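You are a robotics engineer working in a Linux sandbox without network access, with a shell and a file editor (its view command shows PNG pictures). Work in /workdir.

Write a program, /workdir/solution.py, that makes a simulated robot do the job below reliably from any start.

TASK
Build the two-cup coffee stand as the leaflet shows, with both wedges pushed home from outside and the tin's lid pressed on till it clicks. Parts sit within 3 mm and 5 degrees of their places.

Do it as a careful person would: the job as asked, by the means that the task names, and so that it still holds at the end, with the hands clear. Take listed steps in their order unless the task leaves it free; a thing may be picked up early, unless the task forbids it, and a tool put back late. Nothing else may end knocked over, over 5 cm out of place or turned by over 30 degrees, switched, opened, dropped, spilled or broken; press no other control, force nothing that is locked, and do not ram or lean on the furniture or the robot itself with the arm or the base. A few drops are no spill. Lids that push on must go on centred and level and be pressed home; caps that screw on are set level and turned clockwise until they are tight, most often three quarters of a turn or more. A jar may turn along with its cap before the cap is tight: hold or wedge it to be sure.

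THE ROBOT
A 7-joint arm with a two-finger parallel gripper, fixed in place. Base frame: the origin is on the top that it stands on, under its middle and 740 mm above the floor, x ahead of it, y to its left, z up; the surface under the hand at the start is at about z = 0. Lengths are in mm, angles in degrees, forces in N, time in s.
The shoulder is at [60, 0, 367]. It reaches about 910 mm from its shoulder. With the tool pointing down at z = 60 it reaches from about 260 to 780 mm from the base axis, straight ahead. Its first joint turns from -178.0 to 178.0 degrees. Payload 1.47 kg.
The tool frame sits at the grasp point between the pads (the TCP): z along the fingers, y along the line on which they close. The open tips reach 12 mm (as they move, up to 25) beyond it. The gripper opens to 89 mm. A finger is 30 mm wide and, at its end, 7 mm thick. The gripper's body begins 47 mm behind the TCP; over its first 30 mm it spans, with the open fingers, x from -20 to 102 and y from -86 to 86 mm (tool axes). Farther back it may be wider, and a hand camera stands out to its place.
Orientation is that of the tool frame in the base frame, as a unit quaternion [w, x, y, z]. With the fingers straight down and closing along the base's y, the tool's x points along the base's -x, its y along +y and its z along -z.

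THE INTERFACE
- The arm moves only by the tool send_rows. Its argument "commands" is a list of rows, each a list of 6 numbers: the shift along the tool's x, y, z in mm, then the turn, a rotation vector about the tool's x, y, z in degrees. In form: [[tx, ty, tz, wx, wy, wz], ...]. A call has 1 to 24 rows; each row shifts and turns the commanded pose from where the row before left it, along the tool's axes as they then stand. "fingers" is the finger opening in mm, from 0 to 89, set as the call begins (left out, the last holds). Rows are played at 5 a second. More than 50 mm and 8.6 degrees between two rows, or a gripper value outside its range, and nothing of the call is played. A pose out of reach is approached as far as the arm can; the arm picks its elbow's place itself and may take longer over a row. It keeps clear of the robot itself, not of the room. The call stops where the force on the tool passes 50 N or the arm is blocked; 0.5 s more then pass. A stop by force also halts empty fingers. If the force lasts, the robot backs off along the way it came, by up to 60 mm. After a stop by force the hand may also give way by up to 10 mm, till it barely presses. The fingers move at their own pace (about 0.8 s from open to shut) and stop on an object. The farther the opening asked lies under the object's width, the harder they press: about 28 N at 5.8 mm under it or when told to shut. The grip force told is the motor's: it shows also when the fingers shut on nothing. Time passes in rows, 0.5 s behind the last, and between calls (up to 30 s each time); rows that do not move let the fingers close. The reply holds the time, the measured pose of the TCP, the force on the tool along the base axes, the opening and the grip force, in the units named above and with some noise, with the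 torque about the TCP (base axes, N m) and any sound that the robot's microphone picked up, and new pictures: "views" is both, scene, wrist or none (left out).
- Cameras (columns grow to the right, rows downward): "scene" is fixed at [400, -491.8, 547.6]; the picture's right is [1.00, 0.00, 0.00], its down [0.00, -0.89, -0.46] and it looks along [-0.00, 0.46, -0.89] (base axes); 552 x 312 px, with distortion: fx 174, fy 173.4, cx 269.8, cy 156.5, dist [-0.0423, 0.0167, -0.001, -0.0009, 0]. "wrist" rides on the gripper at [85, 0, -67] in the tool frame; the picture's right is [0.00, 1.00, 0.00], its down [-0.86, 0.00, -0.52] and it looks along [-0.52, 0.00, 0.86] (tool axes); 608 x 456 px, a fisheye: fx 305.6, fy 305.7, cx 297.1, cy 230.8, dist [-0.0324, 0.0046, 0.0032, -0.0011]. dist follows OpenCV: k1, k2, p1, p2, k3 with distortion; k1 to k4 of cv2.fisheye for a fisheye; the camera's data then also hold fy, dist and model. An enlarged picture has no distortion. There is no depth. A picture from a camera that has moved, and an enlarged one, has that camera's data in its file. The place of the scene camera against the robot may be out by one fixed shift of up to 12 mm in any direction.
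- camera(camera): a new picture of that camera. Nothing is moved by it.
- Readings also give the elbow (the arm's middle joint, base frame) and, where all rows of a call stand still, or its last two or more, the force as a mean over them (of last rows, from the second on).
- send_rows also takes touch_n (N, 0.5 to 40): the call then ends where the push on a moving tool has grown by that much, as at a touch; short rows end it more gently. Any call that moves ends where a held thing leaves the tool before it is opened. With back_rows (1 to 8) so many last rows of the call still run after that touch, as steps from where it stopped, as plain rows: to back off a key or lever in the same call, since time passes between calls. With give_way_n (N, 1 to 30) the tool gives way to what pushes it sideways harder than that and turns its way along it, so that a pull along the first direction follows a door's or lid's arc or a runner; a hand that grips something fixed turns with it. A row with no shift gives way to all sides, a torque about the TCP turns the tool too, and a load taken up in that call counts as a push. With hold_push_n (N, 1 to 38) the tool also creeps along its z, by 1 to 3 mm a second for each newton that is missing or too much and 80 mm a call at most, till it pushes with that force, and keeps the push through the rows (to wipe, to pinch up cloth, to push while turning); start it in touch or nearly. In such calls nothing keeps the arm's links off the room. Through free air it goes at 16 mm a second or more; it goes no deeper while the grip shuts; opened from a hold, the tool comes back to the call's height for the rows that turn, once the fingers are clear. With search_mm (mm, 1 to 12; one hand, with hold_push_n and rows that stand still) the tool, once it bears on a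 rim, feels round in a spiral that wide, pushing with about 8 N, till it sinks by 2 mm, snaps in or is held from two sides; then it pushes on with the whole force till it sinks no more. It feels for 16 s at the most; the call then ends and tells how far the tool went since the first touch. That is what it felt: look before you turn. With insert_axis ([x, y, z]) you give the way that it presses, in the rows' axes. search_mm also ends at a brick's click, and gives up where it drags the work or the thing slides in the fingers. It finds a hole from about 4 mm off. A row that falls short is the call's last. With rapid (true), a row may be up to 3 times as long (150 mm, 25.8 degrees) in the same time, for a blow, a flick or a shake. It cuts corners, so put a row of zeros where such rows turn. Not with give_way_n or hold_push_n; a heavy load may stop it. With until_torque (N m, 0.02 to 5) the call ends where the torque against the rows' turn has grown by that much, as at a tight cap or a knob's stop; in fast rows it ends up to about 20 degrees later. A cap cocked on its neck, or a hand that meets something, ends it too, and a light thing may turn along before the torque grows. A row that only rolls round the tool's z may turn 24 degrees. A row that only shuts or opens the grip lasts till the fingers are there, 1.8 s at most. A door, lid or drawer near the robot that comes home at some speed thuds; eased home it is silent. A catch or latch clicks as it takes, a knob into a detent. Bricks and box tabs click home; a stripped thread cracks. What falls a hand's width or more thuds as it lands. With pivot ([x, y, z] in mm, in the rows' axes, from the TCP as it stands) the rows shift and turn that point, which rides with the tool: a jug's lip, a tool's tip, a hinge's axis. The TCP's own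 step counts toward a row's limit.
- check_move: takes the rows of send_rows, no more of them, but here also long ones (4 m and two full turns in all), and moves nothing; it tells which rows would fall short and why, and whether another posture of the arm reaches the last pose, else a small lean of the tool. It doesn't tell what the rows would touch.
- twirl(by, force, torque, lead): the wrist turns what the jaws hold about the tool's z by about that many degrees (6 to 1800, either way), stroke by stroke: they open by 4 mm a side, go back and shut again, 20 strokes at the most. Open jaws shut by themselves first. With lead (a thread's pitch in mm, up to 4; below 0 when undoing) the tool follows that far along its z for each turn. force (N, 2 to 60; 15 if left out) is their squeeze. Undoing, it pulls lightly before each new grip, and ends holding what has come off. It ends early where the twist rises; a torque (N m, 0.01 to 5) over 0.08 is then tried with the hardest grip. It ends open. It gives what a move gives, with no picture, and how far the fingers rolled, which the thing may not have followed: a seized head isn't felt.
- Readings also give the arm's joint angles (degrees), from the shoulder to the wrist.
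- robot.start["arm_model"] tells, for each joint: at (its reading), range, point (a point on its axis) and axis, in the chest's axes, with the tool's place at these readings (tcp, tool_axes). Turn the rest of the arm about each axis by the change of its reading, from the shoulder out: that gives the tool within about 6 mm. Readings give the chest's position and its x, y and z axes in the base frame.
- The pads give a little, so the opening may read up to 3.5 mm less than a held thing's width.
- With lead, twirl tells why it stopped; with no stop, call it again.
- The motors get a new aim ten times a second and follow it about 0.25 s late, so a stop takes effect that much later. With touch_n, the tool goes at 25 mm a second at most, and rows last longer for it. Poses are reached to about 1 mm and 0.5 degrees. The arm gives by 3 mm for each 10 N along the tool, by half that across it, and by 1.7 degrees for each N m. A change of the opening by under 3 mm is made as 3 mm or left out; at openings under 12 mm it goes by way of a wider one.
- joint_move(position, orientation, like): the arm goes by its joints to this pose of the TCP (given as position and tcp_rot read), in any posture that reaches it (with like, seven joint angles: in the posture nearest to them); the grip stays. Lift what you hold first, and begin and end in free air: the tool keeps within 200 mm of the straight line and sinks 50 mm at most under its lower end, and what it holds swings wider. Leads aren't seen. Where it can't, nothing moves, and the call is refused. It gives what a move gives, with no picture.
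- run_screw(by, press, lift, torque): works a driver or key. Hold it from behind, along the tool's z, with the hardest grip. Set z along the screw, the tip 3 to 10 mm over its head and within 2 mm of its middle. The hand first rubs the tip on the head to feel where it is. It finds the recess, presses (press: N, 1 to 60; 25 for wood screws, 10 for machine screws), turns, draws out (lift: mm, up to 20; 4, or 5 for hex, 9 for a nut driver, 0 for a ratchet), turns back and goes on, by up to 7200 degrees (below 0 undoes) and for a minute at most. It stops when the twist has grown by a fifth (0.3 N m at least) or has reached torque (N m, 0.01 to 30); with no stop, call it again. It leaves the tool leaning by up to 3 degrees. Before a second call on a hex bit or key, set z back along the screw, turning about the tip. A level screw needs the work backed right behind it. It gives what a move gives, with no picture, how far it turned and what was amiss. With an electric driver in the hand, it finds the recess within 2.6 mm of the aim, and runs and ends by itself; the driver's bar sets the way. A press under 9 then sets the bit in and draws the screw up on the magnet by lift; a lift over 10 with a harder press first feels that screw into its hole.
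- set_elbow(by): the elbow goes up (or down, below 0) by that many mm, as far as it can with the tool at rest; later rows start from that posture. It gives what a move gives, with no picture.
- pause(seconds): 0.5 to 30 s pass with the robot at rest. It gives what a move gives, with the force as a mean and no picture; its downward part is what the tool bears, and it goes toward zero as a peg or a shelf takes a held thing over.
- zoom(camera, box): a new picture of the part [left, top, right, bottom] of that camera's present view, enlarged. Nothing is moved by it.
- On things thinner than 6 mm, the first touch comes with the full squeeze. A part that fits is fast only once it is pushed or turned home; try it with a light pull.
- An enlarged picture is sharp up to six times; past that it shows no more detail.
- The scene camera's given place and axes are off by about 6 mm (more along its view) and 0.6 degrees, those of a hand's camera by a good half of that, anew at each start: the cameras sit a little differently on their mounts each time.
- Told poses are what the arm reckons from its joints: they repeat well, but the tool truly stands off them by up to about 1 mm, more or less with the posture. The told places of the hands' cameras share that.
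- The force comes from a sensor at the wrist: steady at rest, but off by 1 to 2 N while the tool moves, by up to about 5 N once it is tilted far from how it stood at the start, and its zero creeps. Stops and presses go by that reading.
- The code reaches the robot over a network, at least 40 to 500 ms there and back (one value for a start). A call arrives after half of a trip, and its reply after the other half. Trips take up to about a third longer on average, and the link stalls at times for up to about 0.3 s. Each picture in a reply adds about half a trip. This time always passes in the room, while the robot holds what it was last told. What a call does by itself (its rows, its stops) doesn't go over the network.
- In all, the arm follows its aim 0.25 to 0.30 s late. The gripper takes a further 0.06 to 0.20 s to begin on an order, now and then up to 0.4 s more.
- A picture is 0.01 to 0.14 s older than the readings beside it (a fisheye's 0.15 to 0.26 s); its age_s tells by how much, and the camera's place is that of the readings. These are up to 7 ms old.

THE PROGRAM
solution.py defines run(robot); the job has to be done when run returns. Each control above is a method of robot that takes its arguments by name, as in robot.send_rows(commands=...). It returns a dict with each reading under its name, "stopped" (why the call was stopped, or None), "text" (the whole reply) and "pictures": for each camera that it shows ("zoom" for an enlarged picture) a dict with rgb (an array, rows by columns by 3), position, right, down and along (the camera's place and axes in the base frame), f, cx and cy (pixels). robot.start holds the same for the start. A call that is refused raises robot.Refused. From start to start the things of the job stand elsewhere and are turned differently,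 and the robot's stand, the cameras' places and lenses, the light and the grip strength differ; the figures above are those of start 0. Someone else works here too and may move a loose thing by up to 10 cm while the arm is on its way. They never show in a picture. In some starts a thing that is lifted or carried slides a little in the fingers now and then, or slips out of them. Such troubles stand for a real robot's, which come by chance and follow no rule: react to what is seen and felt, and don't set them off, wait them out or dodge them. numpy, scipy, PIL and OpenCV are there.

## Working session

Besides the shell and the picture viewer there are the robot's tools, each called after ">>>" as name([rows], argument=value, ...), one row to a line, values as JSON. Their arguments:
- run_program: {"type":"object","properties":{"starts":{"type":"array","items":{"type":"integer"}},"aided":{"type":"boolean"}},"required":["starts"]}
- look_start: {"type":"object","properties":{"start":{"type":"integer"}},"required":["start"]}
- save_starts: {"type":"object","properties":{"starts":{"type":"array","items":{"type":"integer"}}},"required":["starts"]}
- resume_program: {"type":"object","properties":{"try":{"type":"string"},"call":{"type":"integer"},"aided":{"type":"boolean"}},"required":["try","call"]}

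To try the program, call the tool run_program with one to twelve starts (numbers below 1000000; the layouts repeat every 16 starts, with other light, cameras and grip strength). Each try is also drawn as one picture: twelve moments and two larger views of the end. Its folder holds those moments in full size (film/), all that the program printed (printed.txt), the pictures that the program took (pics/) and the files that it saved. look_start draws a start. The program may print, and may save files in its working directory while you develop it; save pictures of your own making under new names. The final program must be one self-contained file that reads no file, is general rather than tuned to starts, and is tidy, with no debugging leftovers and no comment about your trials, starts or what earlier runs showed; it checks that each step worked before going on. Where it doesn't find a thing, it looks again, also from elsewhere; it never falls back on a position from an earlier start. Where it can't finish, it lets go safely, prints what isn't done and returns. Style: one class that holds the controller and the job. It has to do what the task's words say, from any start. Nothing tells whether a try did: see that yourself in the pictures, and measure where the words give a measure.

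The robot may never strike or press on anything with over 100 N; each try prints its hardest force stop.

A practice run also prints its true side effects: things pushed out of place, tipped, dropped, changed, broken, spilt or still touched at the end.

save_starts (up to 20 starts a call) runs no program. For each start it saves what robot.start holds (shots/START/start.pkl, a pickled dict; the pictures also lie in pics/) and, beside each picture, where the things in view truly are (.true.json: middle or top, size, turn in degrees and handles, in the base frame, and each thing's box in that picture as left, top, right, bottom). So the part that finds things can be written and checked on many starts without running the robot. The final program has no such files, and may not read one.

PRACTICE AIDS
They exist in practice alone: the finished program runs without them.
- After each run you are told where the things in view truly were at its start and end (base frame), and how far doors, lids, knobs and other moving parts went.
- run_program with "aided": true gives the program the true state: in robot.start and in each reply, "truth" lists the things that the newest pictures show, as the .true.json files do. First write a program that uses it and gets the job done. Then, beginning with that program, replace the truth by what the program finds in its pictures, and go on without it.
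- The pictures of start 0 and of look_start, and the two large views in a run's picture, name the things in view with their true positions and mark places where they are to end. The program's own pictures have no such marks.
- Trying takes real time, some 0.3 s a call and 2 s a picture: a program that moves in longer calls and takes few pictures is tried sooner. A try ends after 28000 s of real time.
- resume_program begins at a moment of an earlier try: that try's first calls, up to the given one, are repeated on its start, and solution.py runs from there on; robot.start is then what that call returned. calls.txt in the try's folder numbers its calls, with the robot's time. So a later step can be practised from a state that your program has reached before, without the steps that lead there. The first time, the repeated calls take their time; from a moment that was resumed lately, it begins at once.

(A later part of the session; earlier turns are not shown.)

```bash
cd /workdir && cat src/dev.py src/dev_run.py src/z_run.py log.sh sheet.py ed.py; cat off2.py offline.py
```

```text
import pickle, os, time, traceback, builtins
LOG = open("log.txt", "w", buffering=1)
def print(*a, **k): builtins.print(*a, file=LOG)
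np.set_printoptions(precision=2, suppress=True, linewidth=220)
NAMES = {"dish": "drip dish", "cup": "enamel cup", "upright": "stand upright", "wedge": "locking wedge", "collar": "brass collar",
         "sock": "flannel coffee sock", "rail": "name rail", "board": "stand top board", "crest": "painted crest", "scoop": "wooden coffee scoop"}


def six(T):
    return np.r_[T[:3, 3], Rotation.from_matrix(T[:3, :3]).as_euler("ZYX", degrees=True)]


class Spy:
    def __init__(s, robot):
        s.r = robot; s.start = robot.start; s.Refused = robot.Refused; s.n = RESUME[1] if RESUME else 0; s.truth = None

    def __getattr__(s, name):
        def call(**k):
            try: rep = getattr(s.r, name)(**k)
            except s.Refused as e:
                print("   REFUSED", name, str(e)[:150], np.round(k.get("position", 0)), np.round(k.get("like", 0))); raise
            finally: s.n += 1
            if rep.get("truth"): s.truth = rep["truth"]
            extra = {a: b for a, b in rep.items() if a not in ("stopped", "text", "t", "position", "tcp_rot", "force", "moment", "gripper_width", "finger_force", "joint angles", "elbow", "chest position", "chest axes", "pictures", "truth", "mean force", "joints allow a turn about the tool's z of")}
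            if name == "check_move":
                if "short" in rep["text"]: print("   check:", rep["text"][:250], list(rep))
            elif "position" in rep and (VERBOSE or rep["stopped"] or extra or "hold_push_n" in k):
                opts = {a: b for a, b in k.items() if a in ("touch_n", "hold_push_n", "search_mm", "fingers")}
                print(f"   #{s.n} t{rep['t']} {name[:5]} {opts} p{rep['position']} F{rep['force']} w{rep['gripper_width']}/{rep['finger_force']} q{np.round(rep['joint angles']).astype(int).tolist()}", (rep["stopped"] or "")[:75], {a: b for a, b in extra.items() if not a.startswith("stopped")} or "")
            return rep
        return call


class Dev(CoffeeStand):
    count = 0

    def snap(self, *a, **k):
        v = super().snap(*a, **k)
        self.count += 1; v.number = self.count
        if SAVE:
            d = dict(vars(v)); d.pop("log"); d.pop("colours", 0); d["lens"] = {a: b for a, b in v.lens.items() if a != "rgb"}
            d["rgb"] = cv2.imencode(".jpg", v.rgb[..., ::-1], [cv2.IMWRITE_JPEG_QUALITY, 97, cv2.IMWRITE_JPEG_SAMPLING_FACTOR, cv2.IMWRITE_JPEG_SAMPLING_FACTOR_444])[1]
            d["things"] = [(t.kind, t.T, t.place) for t in self.things]; d["held"] = bool(self.held); d["truth"] = self.robot.truth
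            pickle.dump(d, open(f"v{self.count:03d}.pkl", "wb"))
        return v

    def measure(self, part, view, *a, **k):
        was = part.T; t = time.process_time()
        ok = super().measure(part, view, *a, **k)
        T = self.last_fit.T
        rel = k.get("frame") if self.held and self.held.part is part else None
        d = untwist(inv(rel) @ T @ inv(was) @ rel) if rel is not None else untwist(inv(was) @ T)
        print(f" v{view.number} {'held ' if rel is not None else ''}{part.kind} {'ok' if ok else 'MISS'} {self.last_fit.share:.2f} at {six(T)} d {d} ({time.process_time() - t:.1f}s)")
        if SAVE:
            im = np.ascontiguousarray((255 * (view.rgb / 255.) ** 0.7).astype(np.uint8)[..., ::-1])
            P = outline(part.shape, T, view, self.blockers(part, view))[0]
            for uv in project(view.lens, view.camera, apply(T, P)):
                cv2.circle(im, tuple(int(x * 16) for x in uv), 14, (0, 255, 0) if ok else (255, 0, 255), -1, cv2.LINE_AA, 4)
            cv2.putText(im, f"v{view.number} {part.kind} {self.last_fit.share:.2f}", (5, 22), 0, 0.7, (0, 255, 255), 2)
            cv2.imwrite(f"f{view.number:03d}{part.kind}.jpg", im)
            pickle.dump(dict(kind=part.kind, was=was, T=T, index=[t is part for t in self.things].index(True), a=a, k=k), open(f"f{view.number:03d}{part.kind}.pkl", "wb"))
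        return ok

    def choose_grip(self, part, *a, **k):
        g = super().choose_grip(part, *a, **k)
        print(f" grip {part.kind} #{g.number} lean {g.lean} yaw {wrap(yaw_of(part.T @ g.T) + 180):.0f} spin {g.spin} room {self.grip_room(g, part.T @ g.T, self.others(part)):.1f}")
        return g

    def free_spot(self, part, *a):
        t = time.process_time(); T = super().free_spot(part, *a); print(" spot", six(T), round(time.process_time() - t, 1)); return T

    def calibrate(self):
        was = six(self.base.T); ok = super().calibrate(); print(" cal", self.camera_error, six(self.base.T), round(self.last_fit.share, 2), "from", was); return ok

    def press(self, *a, **k):
        if self.held: print("  before press", six(inv(self.base.T @ self.held.part.place) @ self.held.part.T), a, k)
        r = super().press(*a, **k)
        
        if self.held: print("  after press", six(inv(self.base.T @ self.held.part.place) @ self.held.part.T))
        return r

    def checkpoint(self, name):
        state = {a: b for a, b in vars(self).items() if a not in ("robot", "reply", "fisheye")}
        shapes = [t.shape for t in self.things]
        for t in self.things: t.shape = None
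        pickle.dump(state, open(f"state{self.robot.n}.pkl", "wb"))
        for t, s in zip(self.things, shapes): t.shape = s
        print(f"== {name}: call {self.robot.n} t {self.reply['t']} cpu {time.process_time():.0f}")

    def find_again(self, part):
        print("FIND AGAIN", part.kind, six(part.T)); super().find_again(part); print("FOUND", six(part.T))

    def report(self, part, off):
        print("  SEATED", part.kind, off, "nominal", untwist(inv(self.base.T @ part.place) @ part.T)[:3], [x for x in self.sounds if x])

    def squeeze_home(self, *a):
        global VERBOSE
        was, VERBOSE = VERBOSE, 1
        try: super().squeeze_home(*a)
        finally: VERBOSE = was

    def recover(self, part, trouble):
        print("TROUBLE", self.robot.n, self.reply["t"], trouble, "|", self.reply["text"][:300].replace("\n", " "))
        builtins.print("trouble", self.robot.n, str(trouble)[:70])
        super().recover(part, trouble)

    def build(self):
        if RESUME:
            vars(self).update(pickle.loads(STATE))
            for t in self.things: t.shape = SHAPES[t.kind]
        else:
            self.survey(); self.next = 0
            for t in self.things[1:]: print("  thing", t.kind, np.r_[apply(t.T, t.shape.middle), yaw_of(t.T)].round(1))
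        todo = [(k, p) for k, p in STEPS[:2]] + [("clear", None)] + STEPS[2:]
        while self.next < min(len(todo), STOP):
            kind, place = todo[self.next]
            self.fingers(self.width)
            self.checkpoint(f"{self.next} {kind}")
            if kind == "clear": self.clear_wedges()
            else: self.install(kind, place)
            self.next += 1
        self.fingers(self.width)
        self.checkpoint("end")


def run(robot):
    spy = Spy(robot)
    if RESUME:
        spy.start = dict(robot.start, pictures={"wrist": dict(LENS, rgb=np.zeros((456, 608, 3), np.uint8))})
    d = Dev(spy)
    try: d.build()
    except Exception as e:
        print(traceback.format_exc()); builtins.print("FAILED at", getattr(d, "next", None), spy.n, repr(e)[:150])


def run(robot):
    CoffeeStand(robot).build()
#!/bin/bash
# log.sh RUN START [width]
cut -c1-${3:-200} /workdir/runs/$(printf %03d $1)_start$2/log.txt | sed 's/stopped in row \([0-9]*\): the force on the tool changed by as much as was asked; th\?/TOUCH\1/'
import sys,glob,cv2
from tools import montage
r,st=sys.argv[1].split(':'); d=f'runs/{int(r):03d}_start{st}'; fs=[]
for a in sys.argv[2].split(','):
    if a[0].isdigit():
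        lo,hi=(a.split('-')+[a])[:2]
        for n in range(int(lo),int(hi)+1): fs+=sorted(glob.glob(f'{d}/f{n:03d}*.jpg'))
    else: fs+=sorted(glob.glob(f'{d}/f*{a}.jpg'))
montage([cv2.imread(f)[...,::-1] for f in fs],int(sys.argv[3]) if len(sys.argv)>3 else 4,'tmp/a.png',float(sys.argv[4]) if len(sys.argv)>4 else 0.7)
def sub(path, old, new, count=1):
    path='/workdir/src/'+path
    s=open(path).read(); assert s.count(old)>=1, (path, old); open(path,'w').write(s.replace(old,new) if count==0 else s.replace(old,new,count))
def cut(path, start, end, new):
    path='/workdir/src/'+path
    s=open(path).read(); i=s.index(start); j=s.index(end,i) if end else len(s); open(path,'w').write(s[:i]+new+s[j:])
A,B,B2,C,D='a_geometry.py','b_vision.py','b2_colour.py','c_class.py','d_job.py'
from offline import *
def loadview(run, n, err=np.zeros(6)):
    d = tools.pk(f'{run}/v{n:03d}.pkl'); rgb = np.ascontiguousarray(cv2.imdecode(d['rgb'], 1)[..., ::-1])
    v = Record(**d); v.rgb = rgb; v.lens = dict(d['lens'], rgb=rgb); v.log = np.log(rgb.astype(np.float32) + 25)
    v.saved_camera = v.camera; v.camera = v.told @ twist(err); return v
def overlay(c, part, T, view, col=(0,255,0), im=None):
    if im is None: im = np.ascontiguousarray(tools.gam(view.rgb))
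    P = outline(part.shape, T, view, c.blockers(part, view))[0]
    for uv in project(view.lens, view.camera, apply(T, P)):
        cv2.circle(im, tuple(int(x * 16) for x in uv), 11, col, -1, cv2.LINE_AA, 4)
    return im
import sys,time,glob,json,pickle,os
src=''.join(open(f'/workdir/src/{f}').read() for f in ('a_geometry.py','b_vision.py','b2_colour.py','c_class.py','d_job.py'))
open('/workdir/tmp/core.py','w').write(src); sys.path.insert(0,'/workdir/tmp')
from core import *
import tools
np.set_printoptions(precision=2,suppress=True,linewidth=200)
def six(T): return np.r_[T[:3, 3], Rotation.from_matrix(T[:3, :3]).as_euler("ZYX", degrees=True)]
def layout(s):
    c=CoffeeStand(Record(start=tools.load(s))); L=100*(s==5); F={}
    for f in glob.glob(f'/workdir/shots/{s}/pics/*.true.json'):
        for t in json.load(open(f))['things']: F[(t['name'],tuple(t['centre']))]=t
    c.base=c.thing('base',pose(315,-250+L,BASE_TOP)); c.things.append(c.base)
    for t in F.values():
        kind=[k for k in SHAPES if t["name"].split()[-1]==k]
        if not kind or kind[0]=='base': continue
        kind=kind[0]; T=pose(*t["centre"][:2],0,t["yaw"]+(0 if kind=="wedge" else 90))@pose(*(-SHAPES[kind].middle*[1,1,0]))
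        T[2,3]={"scoop":5,"upright":22.5,"rail":12,"crest":24.5,"sock":110}.get(kind,0)
        c.things.append(c.thing(kind,T,T[2,3]==0))
    c.things+=[c.thing("parts rack",pose(375,95+L,12)),c.thing("sock rack",pose(460,-585+L,110))]
    c.map_table(); return c
def simulate(c,verbose=True):
    out=[]
    def take(part,to_place):
        for _ in range(3):
            try:
                g=c.choose_grip(part,set(),to_place)
                if g.spin is None:
                    room=c.grip_room(g,part.T@g.T,c.others(part)); t=time.time()
                    part.T=c.free_spot(part,g); out.append(f'{part.kind}[#{g.number} l{g.lean} r{room:.0f}->{part.T[0,3]:.0f},{part.T[1,3]:.0f} {time.time()-t:.0f}s]')
                    if not to_place: return
                else:
                    room=c.grip_room(g,part.T@g.T,c.others(part))
                    if g.lean or room<8 or (g.number and part.kind not in ROUND): out.append(f'{part.kind}(#{g.number} l{g.lean} r{room:.0f})')
                    part.T=c.base.T@part.place; return
            except RuntimeError as e:
                out.append(f'!!{e} {part.T[:2,3].round()}')
                if to_place: part.T=c.base.T@part.place
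                return
    for n,(kind,place) in enumerate(STEPS):
        if n==2:
            for w in [t for t in c.things if t.kind=='wedge']: take(w,False)
        parts=[t for t in c.things if t.kind==kind and t.place is None]
        if not parts: c.things.append(c.thing(kind,c.base.T@place)); c.things[-1].place=place; continue
        part=min(parts,key=lambda t:norm((t.T-c.base.T@place)[:2,3])); part.place=place; take(part,True)
    return ' '.join(out)
if __name__=='__main__':
    for s in range(16):
        t=time.time(); print(s,simulate(layout(s)),f'{time.time()-t:.0f}s',flush=True)
```

```bash
cd /workdir && ls runs | tail -30; for s in 4 6; do echo "=== $s"; ./log.sh 29 $s 170 | grep -E "TROUBLE|SEATED|cal |==|FIND|FOUND" ; done
```

```text
024_start0
025_start1
025_start10
025_start11
025_start12
025_start2
025_start3
025_start4
025_start5
025_start6
025_start7
025_start8
025_start9
026_start13
026_start14
026_start15
027_start1
027_start2
027_start3
028_start3
029_start1
029_start10
029_start11
029_start12
029_start4
029_start5
029_start6
029_start7
029_start8
029_start9
=== 4
 cal [-2.02 -0.01  3.05 -0.1  -0.27  0.28] [ 315.15 -250.79   27.8    -0.28    0.      0.  ] 0.94 from [ 315.54 -256.75   27.8    -0.65    0.      0.  ]
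== 0 dish: call 69 t 130.4 cpu 44
  SEATED dish [0.11 0.07 0.03 0.04 0.02 0.08] nominal [0.11 0.07 0.03] []
== 1 dish: call 99 t 172.6 cpu 45
  SEATED dish [ 0.16 -0.26  0.13  0.07 -0.02  0.04] nominal [ 0.16 -0.26  0.13] []
== 2 clear: call 130 t 216.5 cpu 47
== 3 cup: call 177 t 293.9 cpu 49
  SEATED cup [ 0.01 -0.5   1.08 -0.24  0.05  0.39] nominal [-0.88  0.49  1.11] []
== 4 cup: call 208 t 338.9 cpu 50
  SEATED cup [-0.23 -0.08  0.11  0.29 -0.07  0.59] nominal [-0.37  0.35  0.24] []
== 5 tin: call 239 t 383.2 cpu 51
  SEATED tin [-0.52  0.18  0.84  0.06 -0.   -0.09] nominal [-0.52  0.18  0.84] []
== 6 scoop: call 270 t 429.3 cpu 53
  SEATED scoop [ 0.68 -1.43  0.54 -0.52  0.2  -0.53] nominal [ 0.68 -1.43  0.54] []
== 7 lid: call 301 t 478.5 cpu 54
  SEATED lid [ 0.62 -0.58 -0.11 -0.01  0.   -0.01] nominal [ 0.19 -0.19  0.72] ['snap']
== 8 upright: call 331 t 521.4 cpu 55
  SEATED upright [-1.89  0.19 -0.9   0.03  0.57 -0.26] nominal [-1.89  0.19 -0.9 ] []
== 9 upright: call 361 t 568.3 cpu 57
  SEATED upright [-0.61 -0.26 -0.6  -0.02  0.26 -0.09] nominal [-0.61 -0.26 -0.6 ] []
== 10 rail: call 390 t 614.6 cpu 58
  SEATED rail [ 0.3   0.59 -0.26  0.47  0.03  0.05] nominal [ 0.3   0.59 -0.26] []
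== 11 board: call 419 t 660.3 cpu 59
  SEATED board [-0.05 -0.66 -1.35 -0.03  0.19  0.01] nominal [-0.05 -0.66 -1.35] []
== 12 wedge: call 463 t 739.3 cpu 62
  SEATED wedge [-0.34 -0.57 -0.33  0.    0.63  0.27] nominal [-0.68 -0.46 -0.89] []
== 13 wedge: call 511 t 823.0 cpu 63
  SEATED wedge [-0.4   1.02 -0.08 -0.31 -0.26 -0.33] nominal [-0.38 -0.44 -0.89] []
== 14 crest: call 560 t 906.3 cpu 64
  SEATED crest [ 0.23  0.5   0.4   0.   -0.03  0.1 ] nominal [ 0.44  0.3  -1.08] []
== 15 collar: call 590 t 951.3 cpu 65
  SEATED collar [-0.92  1.02  0.88  0.15 -0.09  0.01] nominal [ 0.47 -1.31 -0.44] []
== 16 collar: call 643 t 1038.1 cpu 68
  SEATED collar [-0.41  0.79  0.61  0.04 -0.07 -0.01] nominal [ 0.94 -1.16 -0.66] []
== 17 sock: call 697 t 1122.5 cpu 70
  SEATED sock [ 1.26 -1.11 -0.14 -0.02 -0.    0.  ] nominal [ 2.16 -2.71 -0.58] []
== 18 sock: call 732 t 1176.3 cpu 71
  SEATED sock [-0.07 -0.53 -0.08  0.02  0.06  0.22] nominal [ 0.97 -1.69 -0.74] []
== end: call 762 t 1225.6 cpu 72
=== 6
 cal [ 0.31 -4.12 -6.55  0.08  0.25  0.16] [ 314.3  -250.13   27.8    -0.42    0.      0.  ] 0.88 from [ 313.02 -242.81   27.8    -0.      0.      0.  ]
== 0 dish: call 70 t 115.9 cpu 44
  SEATED dish [-0.15  0.66  0.53  0.28  0.19  0.02] nominal [-0.15  0.66  0.53] []
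== 1 dish: call 100 t 151.8 cpu 46
  SEATED dish [-0.55  0.16  0.5   0.32  0.2  -0.  ] nominal [-0.55  0.16  0.5 ] []
== 2 clear: call 131 t 190.2 cpu 48
== 3 cup: call 178 t 256.4 cpu 50
  SEATED cup [-0.65 -0.46  0.97  0.11  0.08 -0.13] nominal [-1.23  0.91  1.5 ] []
== 4 cup: call 209 t 297.9 cpu 51
  SEATED cup [-0.27 -0.59  0.86 -0.16  0.12 -0.47] nominal [-1.19  0.19  1.36] []
== 5 tin: call 240 t 336.2 cpu 52
  SEATED tin [-0.77 -0.15  1.    0.63  0.1   0.02] nominal [-0.6  -0.51  1.  ] []
== 6 scoop: call 271 t 375.0 cpu 54
TROUBLE 346 462.4 the scoop does not go in | t: 462.4 position: [357.4, -377.2, 137.2] tcp_rot: [0.015, -0.705, 0.709, 0.021] force: [0.7, -0.2, -0.1] moment: [0.0, 0.09,
TROUBLE 410 531.6 the scoop does not go in | t: 531.6 position: [358.0, -376.6, 136.7] tcp_rot: [0.011, -0.704, 0.709, 0.017] force: [0.4, -0.3, -0.7] moment: [0.03, 0.05
  SEATED scoop [-0.36 -0.62  0.3  -0.45  0.46 -0.5 ] nominal [-0.36 -0.62  0.3 ] []
== 7 lid: call 430 t 555.5 cpu 56
  SEATED lid [ 0.31 -0.39 -0.36  0.11 -0.21 -0.  ] nominal [ 1.56 -1.49  0.63] ['snap']
== 8 upright: call 460 t 591.7 cpu 58
  SEATED upright [-1.3   1.   -0.15  0.38 -0.17 -0.44] nominal [-1.3   1.   -0.15] []
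== 9 upright: call 490 t 630.9 cpu 59
TROUBLE 563 714.0 the upright does not go in | t: 714.0 position: [335.8, -115.2, 238.5] tcp_rot: [0.003, 1.0, -0.006, -0.028] force: [0.0, 0.0, -0.3] moment: [0.02, 0.05
TROUBLE 627 786.4 the upright does not go in | t: 786.4 position: [331.5, -116.3, 238.1] tcp_rot: [0.003, 1.0, -0.002, 0.0] force: [0.4, 0.0, -0.8] moment: [-0.01, 0.0, -
TROUBLE 691 857.2 the upright does not go in | t: 857.2 position: [331.2, -116.0, 237.6] tcp_rot: [0.004, 1.0, -0.004, 0.009] force: [-0.3, 0.1, -0.4] moment: [0.01, 0.0,
TROUBLE 755 928.5 the upright does not go in | t: 928.5 position: [326.7, -116.5, 237.4] tcp_rot: [0.004, 0.999, -0.004, 0.041] force: [0.7, 0.3, -0.1] moment: [-0.02, 0.
  SEATED upright [-0.58 -0.84 -0.44 -0.12  0.47 -0.03] nominal [-0.58 -0.84 -0.44] []
== 10 rail: call 775 t 954.0 cpu 65
  SEATED rail [-0.08  1.23  0.11  0.26 -0.01 -0.2 ] nominal [-0.08  1.23  0.11] []
== 11 board: call 804 t 994.1 cpu 67
  SEATED board [ 1.   -0.05 -0.7   0.51 -0.11 -0.07] nominal [ 1.   -0.05 -0.7 ] []
== 12 wedge: call 848 t 1057.6 cpu 69
  SEATED wedge [-0.02 -0.45 -0.22  0.15  0.22 -0.6 ] nominal [ 0.27  0.43 -0.6 ] []
== 13 wedge: call 897 t 1129.8 cpu 70
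  SEATED wedge [-0.84 -1.17 -0.54 -0.13  0.08  0.11] nominal [-0.26 -2.14 -0.78] []
== 14 crest: call 944 t 1193.3 cpu 71
  SEATED crest [0.36 0.65 0.5  0.03 0.26 0.15] nominal [ 0.06 -0.73 -0.12] []
== 15 collar: call 974 t 1233.9 cpu 72
  SEATED collar [ 0.71 -0.07  0.22 -0.09  0.13 -0.04] nominal [ 0.6  -2.27 -0.1 ] []
== 16 collar: call 1027 t 1309.4 cpu 75
  SEATED collar [ 0.58 -0.55  0.65 -0.03 -0.03  0.01] nominal [ 1.15 -1.74 -0.48] []
== 17 sock: call 1081 t 1382.0 cpu 77
  SEATED sock [-1.18  0.39 -0.71 -0.02  0.16  0.15] nominal [ 0.66 -2.01 -0.82] []
== 18 sock: call 1116 t 1428.5 cpu 78
  SEATED sock [ 0.25  0.29 -0.33 -0.    0.1   0.22] nominal [ 1.35 -1.63 -0.81] []
== end: call 1150 t 1473.1 cpu 79
```

View /workdir/start0/pics/000_scene.png

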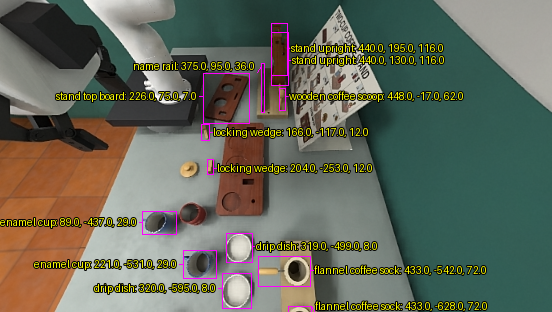

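```bash
cd /workdir && ./log.sh 29 6 190 | awk '/== 6 scoop/,/== 7 lid/' | cut -c1-190 | head -70
```

```text
== 6 scoop: call 271 t 375.0 cpu 54
 grip scoop #0 lean 0 yaw 89 spin 0 room 25.0
 v62 scoop ok 0.90 at [444.1 -17.6   5.   -0.9   0.   -0. ] d [ 0.46  0.35  0.   -0.    0.   -0.38] (0.1s)
 v63 scoop ok 0.98 at [443.72 -17.75   5.    -0.9    0.    -0.  ] d [-0.38 -0.16  0.   -0.    0.   -0.  ] (0.0s)
 v64 scoop ok 0.89 at [ 355.18 -382.4    73.43   -0.32   -0.52   -2.97] d [ 0.8  -6.01  0.76 -3.13 -0.36  0.01] (0.2s)
 v65 base ok 0.83 at [ 314.48 -249.95   27.8    -0.42    0.      0.  ] d [-0.32  0.48  0.   -0.    0.   -0.02] (0.0s)
 v66 scoop ok 0.91 at [ 354.33 -377.63   42.25   -0.25   -0.04   -0.16] d [ 0.1  -0.12  0.33  0.14 -0.09 -0.01] (0.2s)
   #295 t407.0 send_ {'touch_n': 4} p[357.2, -375.8, 137.8] F[0.0, 0.3, 0.5] w16.8/28.0 q[-51, 21, -2, 124, 3, 38, 36] stopped in row 4: the force on the tool changed by as much as was asked
   #298 t410.2 send_ {'touch_n': 4} p[356.8, -375.6, 137.7] F[0.3, -0.2, -0.3] w16.8/28.0 q[-51, 21, -2, 124, 3, 38, 36] stopped in row 3: the force on the tool changed by as much as was ask
   #301 t413.4 send_ {'touch_n': 4} p[356.9, -375.8, 137.8] F[0.2, 0.0, 0.6] w16.8/28.2 q[-50, 21, -2, 124, 3, 38, 36] stopped in row 3: the force on the tool changed by as much as was asked
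   #304 t416.7 send_ {'touch_n': 4} p[357.4, -376.0, 137.7] F[0.2, 0.0, 0.0] w16.8/27.4 q[-50, 21, -2, 124, 3, 38, 36] stopped in row 4: the force on the tool changed by as much as was asked
   #307 t420.0 send_ {'touch_n': 4} p[356.9, -375.8, 137.7] F[0.3, -0.1, -0.6] w16.8/27.9 q[-50, 21, -2, 124, 3, 38, 36] stopped in row 3: the force on the tool changed by as much as was ask
   #310 t423.2 send_ {'touch_n': 4} p[356.7, -375.5, 137.8] F[0.3, 0.2, 0.2] w16.8/27.5 q[-50, 21, -2, 124, 4, 38, 36] stopped in row 4: the force on the tool changed by as much as was asked
   #313 t426.5 send_ {'touch_n': 4} p[356.6, -376.6, 137.7] F[0.1, -0.2, 0.2] w16.8/28.2 q[-50, 21, -2, 124, 4, 38, 35] stopped in row 4: the force on the tool changed by as much as was aske
   #316 t429.7 send_ {'touch_n': 4} p[356.7, -377.0, 137.5] F[0.2, 0.2, 1.0] w16.8/28.3 q[-50, 21, -2, 124, 4, 38, 35] stopped in row 3: the force on the tool changed by as much as was asked
   #319 t432.9 send_ {'touch_n': 4} p[358.0, -375.4, 137.8] F[0.4, 0.2, 0.7] w16.8/27.9 q[-50, 21, -2, 124, 4, 38, 36] stopped in row 3: the force on the tool changed by as much as was asked
   #322 t436.4 send_ {'touch_n': 4} p[358.1, -375.7, 137.6] F[0.1, -0.4, -0.3] w16.8/28.2 q[-50, 21, -2, 124, 4, 38, 36] stopped in row 4: the force on the tool changed by as much as was ask
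   #325 t439.6 send_ {'touch_n': 4} p[357.4, -375.1, 137.5] F[0.3, -0.2, 0.2] w16.8/28.3 q[-50, 21, -2, 124, 4, 38, 36] stopped in row 3: the force on the tool changed by as much as was aske
   #328 t442.9 send_ {'touch_n': 4} p[357.1, -375.0, 137.6] F[0.7, 0.0, -0.1] w16.8/28.2 q[-50, 21, -2, 124, 4, 38, 36] stopped in row 4: the force on the tool changed by as much as was aske
   #331 t446.2 send_ {'touch_n': 4} p[356.0, -375.4, 137.5] F[0.4, 0.0, -0.3] w16.8/28.1 q[-50, 21, -2, 124, 4, 38, 35] stopped in row 4: the force on the tool changed by as much as was aske
   #334 t449.5 send_ {'touch_n': 4} p[355.1, -375.9, 137.5] F[0.6, 0.0, -0.3] w16.8/27.9 q[-50, 21, -3, 124, 4, 38, 35] stopped in row 3: the force on the tool changed by as much as was aske
   #337 t452.7 send_ {'touch_n': 4} p[355.1, -375.9, 137.6] F[0.7, -0.3, -0.2] w16.8/28.1 q[-50, 21, -3, 124, 4, 38, 35] stopped in row 3: the force on the tool changed by as much as was ask
   #340 t455.9 send_ {'touch_n': 4} p[355.9, -376.9, 137.5] F[0.3, 0.2, 0.3] w16.8/27.8 q[-50, 21, -3, 124, 4, 38, 35] stopped in row 3: the force on the tool changed by as much as was asked
   #343 t459.1 send_ {'touch_n': 4} p[356.8, -378.0, 137.3] F[0.8, -0.8, 0.3] w16.8/27.9 q[-50, 21, -3, 124, 4, 38, 35] stopped in row 3: the force on the tool changed by as much as was aske
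   #346 t462.4 send_ {'touch_n': 4} p[357.4, -377.2, 137.2] F[0.7, -0.2, -0.1] w16.8/28.4 q[-49, 21, -3, 124, 4, 38, 35] stopped in row 3: the force on the tool changed by as much as was ask
TROUBLE 346 462.4 the scoop does not go in | t: 462.4 position: [357.4, -377.2, 137.2] tcp_rot: [0.015, -0.705, 0.709, 0.021] force: [0.7, -0.2, -0.1] moment: [0.0, 0.09, -0.01] gripper_widt
Trying again, since the scoop does not go in.
 v67 scoop ok 0.91 at [ 353.54 -375.65   72.96   -0.27    0.04    0.35] d [-0.18  0.78  0.71  0.5   0.08 -0.02] (0.2s)
 v68 base ok 0.82 at [ 314.24 -250.07   27.8    -0.43    0.      0.  ] d [-0.25 -0.13  0.    0.    0.   -0.01] (0.0s)
 v69 scoop ok 0.95 at [ 353.46 -375.99   41.45   -0.36    0.01    0.34] d [-0.13  0.52 -0.11  0.56  0.05 -0.01] (0.2s)
   #359 t476.5 send_ {'touch_n': 4} p[356.2, -376.6, 137.4] F[1.0, -0.2, -0.3] w16.8/28.5 q[-50, 21, -2, 124, 3, 37, 36] stopped in row 3: the force on the tool changed by as much as was ask
   #362 t479.7 send_ {'touch_n': 4} p[356.3, -376.4, 137.2] F[0.8, -0.1, -0.5] w16.8/28.4 q[-50, 21, -2, 124, 3, 37, 36] stopped in row 3: the force on the tool changed by as much as was ask
   #365 t482.9 send_ {'touch_n': 4} p[357.3, -375.5, 137.4] F[0.6, -0.2, -0.1] w16.8/27.9 q[-50, 21, -2, 124, 3, 37, 36] stopped in row 3: the force on the tool changed by as much as was ask
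   #368 t486.1 send_ {'touch_n': 4} p[357.3, -375.8, 137.2] F[0.3, 0.2, -0.6] w16.8/27.7 q[-50, 21, -2, 124, 3, 37, 36] stopped in row 3: the force on the tool changed by as much as was aske
   #371 t489.3 send_ {'touch_n': 4} p[357.2, -375.4, 137.3] F[0.4, 0.0, -0.3] w16.8/28.0 q[-50, 21, -2, 124, 3, 37, 36] stopped in row 4: the force on the tool changed by as much as was aske
   #374 t492.5 send_ {'touch_n': 4} p[355.8, -375.8, 137.2] F[0.4, 0.3, -0.2] w16.8/28.3 q[-50, 20, -2, 125, 3, 37, 36] stopped in row 3: the force on the tool changed by as much as was aske
   #377 t495.8 send_ {'touch_n': 4} p[356.2, -377.3, 137.2] F[0.5, -0.1, -0.8] w16.8/28.2 q[-50, 21, -2, 124, 3, 37, 36] stopped in row 4: the force on the tool changed by as much as was ask
   #380 t499.0 send_ {'touch_n': 4} p[356.9, -376.4, 137.0] F[0.5, 0.1, -0.2] w16.8/28.0 q[-50, 21, -2, 124, 3, 37, 36] stopped in row 3: the force on the tool changed by as much as was aske
   #383 t502.3 send_ {'touch_n': 4} p[358.2, -376.1, 137.1] F[0.4, -0.3, -0.1] w16.8/28.6 q[-49, 21, -2, 124, 3, 37, 36] stopped in row 4: the force on the tool changed by as much as was ask
   #386 t505.6 send_ {'touch_n': 4} p[358.3, -375.0, 137.1] F[0.6, -0.3, -0.2] w16.8/27.9 q[-49, 21, -3, 124, 3, 37, 36] stopped in row 4: the force on the tool changed by as much as was ask
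   #389 t508.9 send_ {'touch_n': 4} p[357.8, -374.9, 137.0] F[0.4, 0.0, 0.4] w16.8/27.4 q[-49, 21, -3, 124, 3, 37, 36] stopped in row 4: the force on the tool changed by as much as was asked
   #392 t512.1 send_ {'touch_n': 4} p[356.8, -374.2, 137.0] F[0.4, 0.0, 0.0] w16.8/27.8 q[-49, 20, -3, 125, 3, 37, 36] stopped in row 3: the force on the tool changed by as much as was asked
   #395 t515.3 send_ {'touch_n': 4} p[355.5, -374.3, 136.9] F[0.4, -0.4, 0.2] w16.8/28.0 q[-49, 20, -3, 125, 3, 37, 36] stopped in row 3: the force on the tool changed by as much as was aske
   #398 t518.5 send_ {'touch_n': 4} p[355.8, -375.7, 136.8] F[0.0, -0.5, 0.1] w16.8/28.3 q[-49, 20, -3, 125, 4, 37, 36] stopped in row 3: the force on the tool changed by as much as was aske
   #401 t521.8 send_ {'touch_n': 4} p[355.1, -376.9, 136.8] F[0.7, -0.3, -0.6] w16.8/27.9 q[-49, 21, -3, 124, 4, 37, 35] stopped in row 4: the force on the tool changed by as much as was ask
   #404 t525.1 send_ {'touch_n': 4} p[355.4, -377.3, 136.8] F[0.3, -0.4, -0.2] w16.8/27.8 q[-49, 21, -3, 124, 4, 37, 35] stopped in row 3: the force on the tool changed by as much as was ask
   #407 t528.4 send_ {'touch_n': 4} p[357.2, -377.1, 136.9] F[0.5, -0.3, -0.5] w16.8/27.7 q[-49, 21, -3, 124, 4, 37, 36] stopped in row 4: the force on the tool changed by as much as was ask
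   #410 t531.6 send_ {'touch_n': 4} p[358.0, -376.6, 136.7] F[0.4, -0.3, -0.7] w16.8/27.7 q[-49, 21, -3, 124, 4, 37, 36] stopped in row 3: the force on the tool changed by as much as was ask
TROUBLE 410 531.6 the scoop does not go in | t: 531.6 position: [358.0, -376.6, 136.7] tcp_rot: [0.011, -0.704, 0.709, 0.017] force: [0.4, -0.3, -0.7] moment: [0.03, 0.05, -0.01] gripper_wid
Trying again, since the scoop does not go in.
 v70 scoop ok 0.98 at [ 353.49 -368.25   73.91   -0.39   -0.03    4.8 ] d [-0.17  8.2   0.85  4.7   0.05 -0.03] (0.2s)
 v71 base ok 0.85 at [ 314.64 -249.95   27.8    -0.43    0.      0.  ] d [ 0.4   0.12  0.    0.    0.   -0.  ] (0.0s)
 v72 scoop ok 0.96 at [ 353.5  -376.75   42.82   -0.34   -0.26    0.14] d [ 0.09 -0.34  0.37  0.12  0.03  0.02] (0.1s)
   #423 t547.7 send_ {'touch_n': 4} p[356.0, -374.4, 117.5] F[0.1, 0.1, 0.0] w16.8/27.9 q[-48, 22, -3, 129, -1, 28, 41] stopped in row 13: the force on the tool changed by as much as was ask
  before press [-0.44  0.15  0.72  0.09 -0.18  0.22] (6,) {}
   #424 t549.1 send_ {'touch_n': 6} p[356.2, -374.7, 117.5] F[-0.3, 0.1, 0.1] w16.8/27.6 q[-48, 22, -3, 129, -1, 28, 41] stopped in row 4: the force on the tool changed by as much as was ask
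  after press [-0.08 -0.3   0.72  0.09 -0.26  0.14]
 v73 scoop ok 0.89 at [ 353.32 -376.87   10.1    -0.94    0.45   -0.45] d [-0.36 -0.62  0.3  -0.45  0.46 -0.5 ] (0.1s)
  SEATED scoop [-0.36 -0.62  0.3  -0.45  0.46 -0.5 ] nominal [-0.36 -0.62  0.3 ] []
== 7 lid: call 430 t 555.5 cpu 56
```

```bash
cd /workdir && ./log.sh 29 6 190 | awk '/== 8 upr/,/== 10 rail/' | grep -v "TOUCH" | cut -c1-190 | head -70
```

```text
== 8 upright: call 460 t 591.7 cpu 58
 grip upright #0 lean 0 yaw 179 spin 0 room 23.7
 v80 upright ok 0.89 at [438.93 128.58  22.5   -0.07   0.    -0.  ] d [-1.04 -0.51 -0.    0.   -0.    0.45] (0.2s)
 v81 upright ok 0.91 at [439.18 129.02  22.5   -0.14   0.     0.  ] d [ 0.25  0.44 -0.    0.   -0.   -0.06] (0.0s)
 v82 upright ok 0.83 at [ 336.6  -314.87   87.89   -0.71   -0.37    0.22] d [ 0.22  0.13 -1.02  0.11 -0.37 -0.11] (0.3s)
 v83 base ok 0.94 at [ 314.79 -249.76   27.8    -0.43    0.      0.  ] d [0.15 0.19 0.   0.   0.   0.01] (0.0s)
 v84 upright ok 0.80 at [ 336.3  -315.11   57.69   -0.37   -0.05   -0.07] d [ 0.38 -0.03 -0.13  0.06 -0.14 -0.12] (0.4s)
  before press [ 0.29  0.21 -1.31  0.06 -0.05 -0.07] (20,) {}
   #484 t624.6 send_ {'touch_n': 20} p[329.0, -315.5, 222.3] F[0.1, -0.5, -0.3] w17.9/28.8 q[-47, -2, -2, 138, -1, 44, -49] stopped in row 8: the force on the tool changed by as much as was 
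  after press [ 1.19 -1.26 -2.57  0.17 -0.28 -0.06]
 v85 upright ok 0.85 at [ 335.02 -313.91   27.65   -0.87   -0.17    0.38] d [-1.3   1.   -0.15  0.38 -0.17 -0.44] (0.2s)
  SEATED upright [-1.3   1.   -0.15  0.38 -0.17 -0.44] nominal [-1.3   1.   -0.15] []
== 9 upright: call 490 t 630.9 cpu 59
 grip upright #0 lean 0 yaw 179 spin 0 room 25.0
 v86 upright ok 0.81 at [440.96 193.62  22.5   -0.11   0.    -0.  ] d [ 0.4  -0.46 -0.    0.    0.    0.41] (0.2s)
 v87 upright ok 0.84 at [440.27 193.75  22.5    0.01   0.     0.  ] d [-0.69  0.13 -0.    0.    0.    0.12] (0.0s)
 v88 upright ok 0.77 at [ 336.54 -115.     87.22   -0.56   -0.53    0.  ] d [-0.63 -0.44 -1.48  0.   -0.53 -0.11] (0.4s)
 v89 base ok 0.97 at [ 313.65 -250.1    27.8    -0.44    0.      0.  ] d [-1.14 -0.35  0.   -0.    0.   -0.01] (0.0s)
 v90 upright ok 0.75 at [ 343.17 -114.27   57.42   -0.59   -2.18    0.14] d [ 6.29  0.48 -0.28  0.14 -2.45 -0.02] (0.3s)
   #512 t658.3 send_ {'touch_n': 4} p[334.4, -114.9, 239.3] F[0.4, 0.4, -0.3] w17.9/28.2 q[-21, -25, 0, 156, -2, 52, -20] stopped in row 5: the force on the tool changed by as much as was as
   #515 t661.5 send_ {'touch_n': 4} p[333.7, -114.6, 239.3] F[0.1, -0.2, 0.0] w17.9/28.3 q[-21, -25, 0, 156, -2, 52, -20] stopped in row 3: the force on the tool changed by as much as was as
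   #518 t664.8 send_ {'touch_n': 4} p[333.6, -113.8, 239.2] F[0.1, -0.4, 0.0] w17.9/28.1 q[-21, -25, 0, 156, -2, 52, -20] stopped in row 3: the force on the tool changed by as much as was as
   #521 t668.0 send_ {'touch_n': 4} p[334.1, -114.3, 239.1] F[0.2, 0.0, -0.2] w17.9/27.1 q[-21, -25, 0, 156, -2, 52, -20] stopped in row 3: the force on the tool changed by as much as was as
   #524 t671.3 send_ {'touch_n': 4} p[334.2, -113.6, 239.0] F[0.1, 0.2, -0.1] w17.9/27.9 q[-21, -25, 0, 156, -2, 52, -20] stopped in row 4: the force on the tool changed by as much as was as
   #527 t674.6 send_ {'touch_n': 4} p[334.0, -113.6, 239.1] F[-0.1, -0.1, 0.0] w17.9/28.1 q[-21, -25, 0, 156, -2, 52, -20] stopped in row 4: the force on the tool changed by as much as was a
   #530 t677.9 send_ {'touch_n': 4} p[333.3, -114.1, 239.0] F[0.2, 0.1, -0.6] w17.9/27.8 q[-21, -25, 0, 156, -2, 52, -20] stopped in row 4: the force on the tool changed by as much as was as
   #533 t681.2 send_ {'touch_n': 4} p[334.6, -115.1, 239.0] F[0.5, 0.2, -0.4] w17.9/28.3 q[-21, -25, -1, 156, -2, 52, -20] stopped in row 4: the force on the tool changed by as much as was a
   #536 t684.5 send_ {'touch_n': 4} p[335.2, -114.5, 238.9] F[0.0, 0.3, -0.4] w17.9/28.6 q[-21, -25, -1, 156, -2, 52, -20] stopped in row 3: the force on the tool changed by as much as was a
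   #539 t687.8 send_ {'touch_n': 4} p[335.4, -114.1, 238.8] F[0.1, -0.2, -0.7] w17.9/27.7 q[-21, -25, -1, 156, -2, 52, -19] stopped in row 4: the force on the tool changed by as much as was 
   #542 t691.0 send_ {'touch_n': 4} p[334.6, -113.1, 239.0] F[0.0, -0.6, 0.2] w17.9/27.8 q[-21, -25, 0, 156, -2, 52, -19] stopped in row 3: the force on the tool changed by as much as was as
   #545 t694.2 send_ {'touch_n': 4} p[334.0, -113.5, 239.1] F[0.1, 0.0, 0.2] w17.9/28.6 q[-21, -25, -1, 156, -2, 52, -19] stopped in row 3: the force on the tool changed by as much as was as
   #548 t697.6 send_ {'touch_n': 4} p[333.4, -113.2, 238.7] F[0.2, -0.3, -0.6] w17.9/28.2 q[-21, -25, -1, 156, -2, 52, -19] stopped in row 4: the force on the tool changed by as much as was 
   #551 t700.9 send_ {'touch_n': 4} p[333.1, -114.0, 239.0] F[0.3, 0.0, -0.5] w17.9/28.1 q[-21, -25, -1, 156, -2, 52, -19] stopped in row 4: the force on the tool changed by as much as was a
   #554 t704.2 send_ {'touch_n': 4} p[333.1, -114.9, 238.9] F[0.0, 0.1, -0.1] w17.9/27.8 q[-21, -25, -1, 156, -2, 52, -20] stopped in row 4: the force on the tool changed by as much as was a
   #557 t707.4 send_ {'touch_n': 4} p[333.2, -115.9, 238.8] F[0.2, -0.1, -0.3] w17.9/28.0 q[-21, -25, -1, 156, -2, 52, -20] stopped in row 4: the force on the tool changed by as much as was 
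   #560 t710.7 send_ {'touch_n': 4} p[334.3, -115.9, 238.7] F[0.3, -0.1, -0.6] w17.9/28.0 q[-21, -25, -1, 156, -2, 52, -20] stopped in row 4: the force on the tool changed by as much as was 
   #563 t714.0 send_ {'touch_n': 4} p[335.8, -115.2, 238.5] F[0.0, 0.0, -0.3] w17.9/27.7 q[-21, -24, -1, 156, -2, 52, -19] stopped in row 4: the force on the tool changed by as much as was a
TROUBLE 563 714.0 the upright does not go in | t: 714.0 position: [335.8, -115.2, 238.5] tcp_rot: [0.003, 1.0, -0.006, -0.028] force: [0.0, 0.0, -0.3] moment: [0.02, 0.05, -0.01] gripper_wid
Trying again, since the upright does not go in.
 v91 upright MISS 0.72 at [ 333.44 -116.7    89.21   -0.68    0.81   -0.33] d [-2.33 -0.81  0.39 -0.23  0.58 -0.09] (0.3s)
 v91 upright ok 0.85 at [ 320.77 -115.51   92.11   -0.67    6.25    0.03] d [-15.02   0.24   3.24   0.13   6.03  -0.08] (0.8s)
 v92 base ok 0.96 at [ 313.41 -249.87   27.8    -0.44    0.      0.  ] d [-0.24  0.23  0.    0.    0.   -0.  ] (0.0s)
 v93 upright ok 0.83 at [ 344.08 -114.71   57.4    -0.67   -3.07    0.12] d [ 7.11  0.21 -1.09  0.06 -3.03 -0.02] (0.3s)
   #576 t730.6 send_ {'touch_n': 4} p[330.0, -115.2, 239.0] F[0.2, -0.1, -0.2] w17.9/27.8 q[-20, -28, -2, 159, -2, 49, -21] stopped in row 5: the force on the tool changed by as much as was 
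   #579 t733.9 send_ {'touch_n': 4} p[329.8, -114.9, 238.8] F[-0.3, 0.4, -0.2] w17.9/27.6 q[-20, -28, -2, 159, -2, 49, -21] stopped in row 4: the force on the tool changed by as much as was 
   #582 t737.2 send_ {'touch_n': 4} p[330.9, -114.6, 238.8] F[0.4, 0.0, -0.1] w17.9/27.6 q[-20, -28, -2, 159, -2, 49, -21] stopped in row 4: the force on the tool changed by as much as was a
   #585 t740.5 send_ {'touch_n': 4} p[331.1, -114.5, 238.9] F[0.1, 0.0, -0.3] w17.9/28.0 q[-20, -28, -2, 159, -2, 49, -21] stopped in row 4: the force on the tool changed by as much as was a
   #588 t743.8 send_ {'touch_n': 4} p[330.4, -113.6, 238.7] F[0.2, 0.5, -0.1] w17.9/27.7 q[-20, -28, -2, 159, -2, 49, -21] stopped in row 3: the force on the tool changed by as much as was a
   #591 t747.0 send_ {'touch_n': 4} p[329.7, -114.6, 238.6] F[0.4, 0.2, -0.1] w17.9/27.8 q[-20, -28, -3, 159, -2, 49, -21] stopped in row 3: the force on the tool changed by as much as was a
   #594 t750.4 send_ {'touch_n': 4} p[330.3, -115.0, 238.6] F[0.0, 0.0, -0.7] w17.9/28.2 q[-20, -28, -3, 159, -2, 49, -21] stopped in row 4: the force on the tool changed by as much as was a
   #597 t753.7 send_ {'touch_n': 4} p[331.0, -115.6, 238.6] F[0.3, 0.1, -0.3] w17.9/28.0 q[-20, -28, -3, 159, -2, 49, -21] stopped in row 4: the force on the tool changed by as much as was a
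   #600 t757.0 send_ {'touch_n': 4} p[332.1, -115.3, 238.7] F[0.2, 0.2, 0.1] w17.9/27.4 q[-20, -28, -3, 159, -2, 49, -21] stopped in row 4: the force on the tool changed by as much as was as
   #603 t760.4 send_ {'touch_n': 4} p[331.9, -114.8, 238.4] F[0.3, 0.2, -0.3] w17.9/27.7 q[-20, -28, -3, 159, -2, 49, -21] stopped in row 4: the force on the tool changed by as much as was a
   #606 t763.7 send_ {'touch_n': 4} p[332.2, -113.4, 238.2] F[0.4, -0.5, -0.5] w17.9/27.9 q[-20, -28, -2, 159, -2, 49, -21] stopped in row 4: the force on the tool changed by as much as was 
   #609 t766.9 send_ {'touch_n': 4} p[330.3, -114.0, 238.3] F[0.1, 0.1, -0.2] w17.9/27.9 q[-20, -28, -3, 159, -2, 49, -21] stopped in row 3: the force on the tool changed by as much as was a
   #612 t770.1 send_ {'touch_n': 4} p[330.2, -114.1, 238.2] F[0.2, 0.2, 0.0] w17.9/27.4 q[-20, -28, -3, 159, -2, 49, -21] stopped in row 4: the force on the tool changed by as much as was as
   #615 t773.4 send_ {'touch_n': 4} p[328.9, -114.3, 238.4] F[0.1, -0.2, -0.4] w17.9/27.4 q[-20, -29, -3, 159, -2, 49, -21] stopped in row 3: the force on the tool changed by as much as was 
   #618 t776.7 send_ {'touch_n': 4} p[329.0, -115.5, 238.4] F[0.1, 0.3, -0.2] w17.9/27.7 q[-20, -28, -3, 159, -2, 49, -21] stopped in row 4: the force on the tool changed by as much as was a
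   #621 t780.0 send_ {'touch_n': 4} p[330.2, -115.4, 238.2] F[0.3, -0.3, 0.1] w17.9/27.9 q[-20, -28, -3, 159, -2, 49, -21] stopped in row 4: the force on the tool changed by as much as was a
   #624 t783.2 send_ {'touch_n': 4} p[330.9, -116.1, 238.4] F[0.0, 0.2, -0.6] w17.9/27.4 q[-20, -28, -3, 159, -2, 49, -21] stopped in row 3: the force on the tool changed by as much as was a
   #627 t786.4 send_ {'touch_n': 4} p[331.5, -116.3, 238.1] F[0.4, 0.0, -0.8] w17.9/27.9 q[-20, -28, -3, 159, -2, 49, -21] stopped in row 3: the force on the tool changed by as much as was a
TROUBLE 627 786.4 the upright does not go in | t: 786.4 position: [331.5, -116.3, 238.1] tcp_rot: [0.003, 1.0, -0.002, 0.0] force: [0.4, 0.0, -0.8] moment: [-0.01, 0.0, -0.01] gripper_width:
Trying again, since the upright does not go in.
 v94 upright ok 0.85 at [ 326.56 -114.35   90.52   -0.26    3.72    0.08] d [-9.44  0.01  1.42 -0.02  3.7  -0.05] (0.3s)
 v95 base ok 0.98 at [ 313.66 -250.17   27.8    -0.43    0.      0.  ] d [ 0.25 -0.3   0.    0.    0.    0.01] (0.0s)
 v96 upright ok 0.81 at [ 341.8  -115.15   56.7    -0.42   -2.47   -0.03] d [ 5.97 -0.04 -1.44 -0.01 -2.75 -0.05] (0.4s)
   #640 t802.1 send_ {'touch_n': 4} p[331.4, -114.4, 237.9] F[0.3, 0.0, 0.4] w17.9/27.3 q[-22, -29, -1, 160, -1, 48, -22] stopped in row 5: the force on the tool changed by as much as was as
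   #643 t805.3 send_ {'touch_n': 4} p[330.8, -114.9, 238.2] F[0.2, 0.3, -0.2] w17.9/28.4 q[-22, -29, -1, 160, -1, 48, -22] stopped in row 3: the force on the tool changed by as much as was a
   #646 t808.6 send_ {'touch_n': 4} p[331.5, -114.3, 237.8] F[0.2, -0.1, 0.2] w17.9/27.9 q[-22, -29, -1, 160, -1, 48, -22] stopped in row 4: the force on the tool changed by as much as was a
   #649 t811.8 send_ {'touch_n': 4} p[331.0, -114.2, 238.0] F[0.1, -0.2, -0.2] w17.9/27.9 q[-22, -29, -1, 160, -1, 48, -22] stopped in row 3: the force on the tool changed by as much as was 
```

```bash
cd /workdir && python sheet.py 29:6 84,88,90,91,93,94 3 0.8
```

```text
(no output)
```

View /workdir/tmp/a.png

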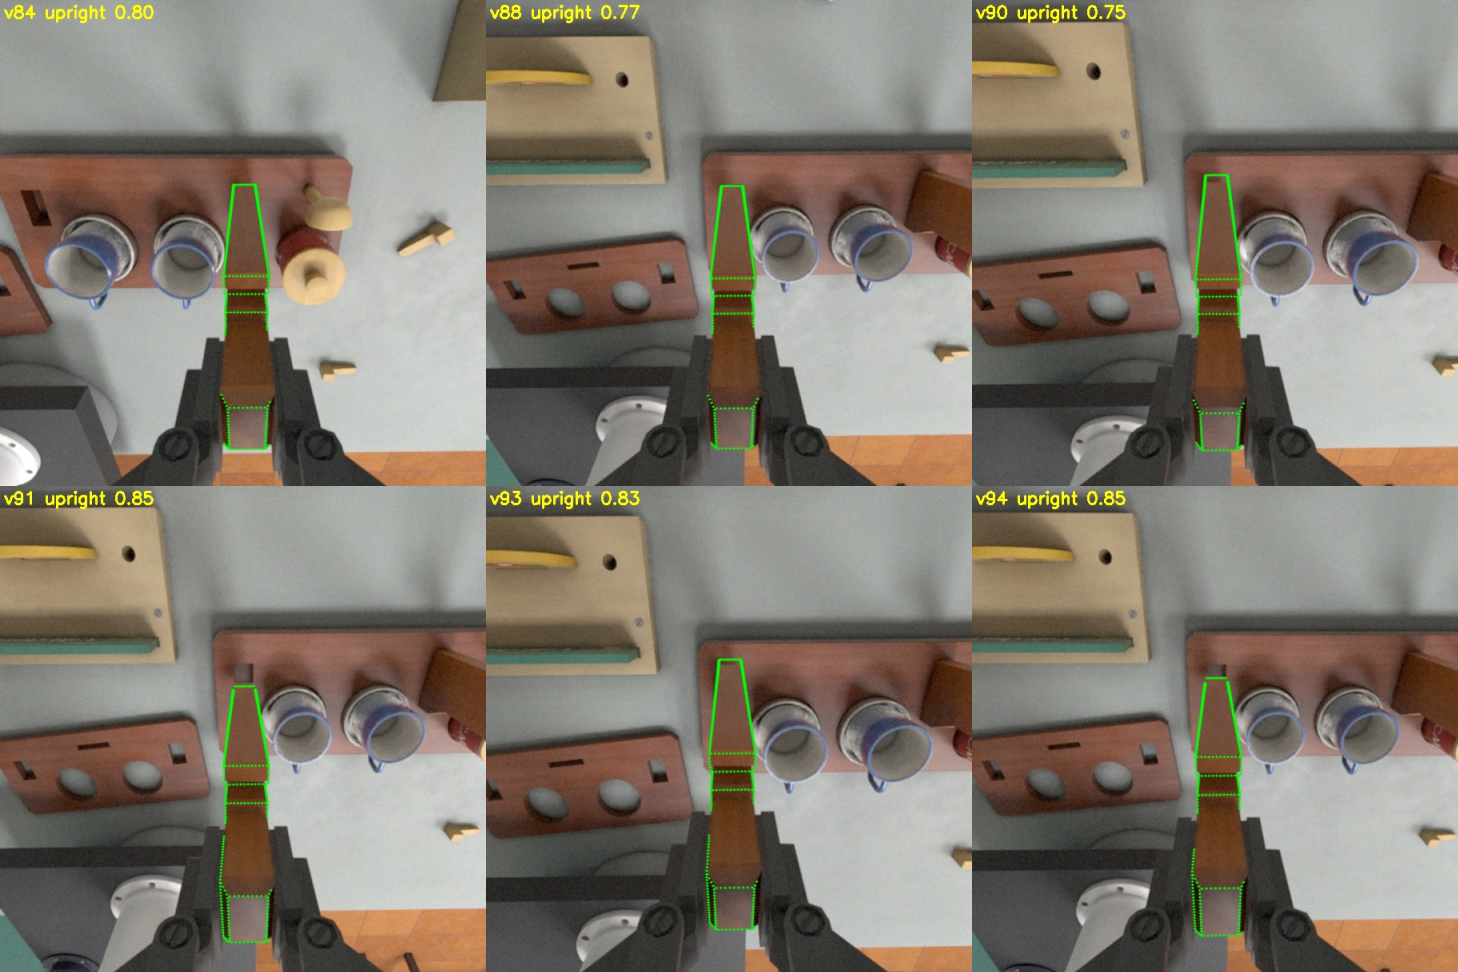

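```bash
cd /workdir && python sheet.py 29:6 63,64,66,67,69,70,72,73 4 0.7
```

```text
(no output)
```

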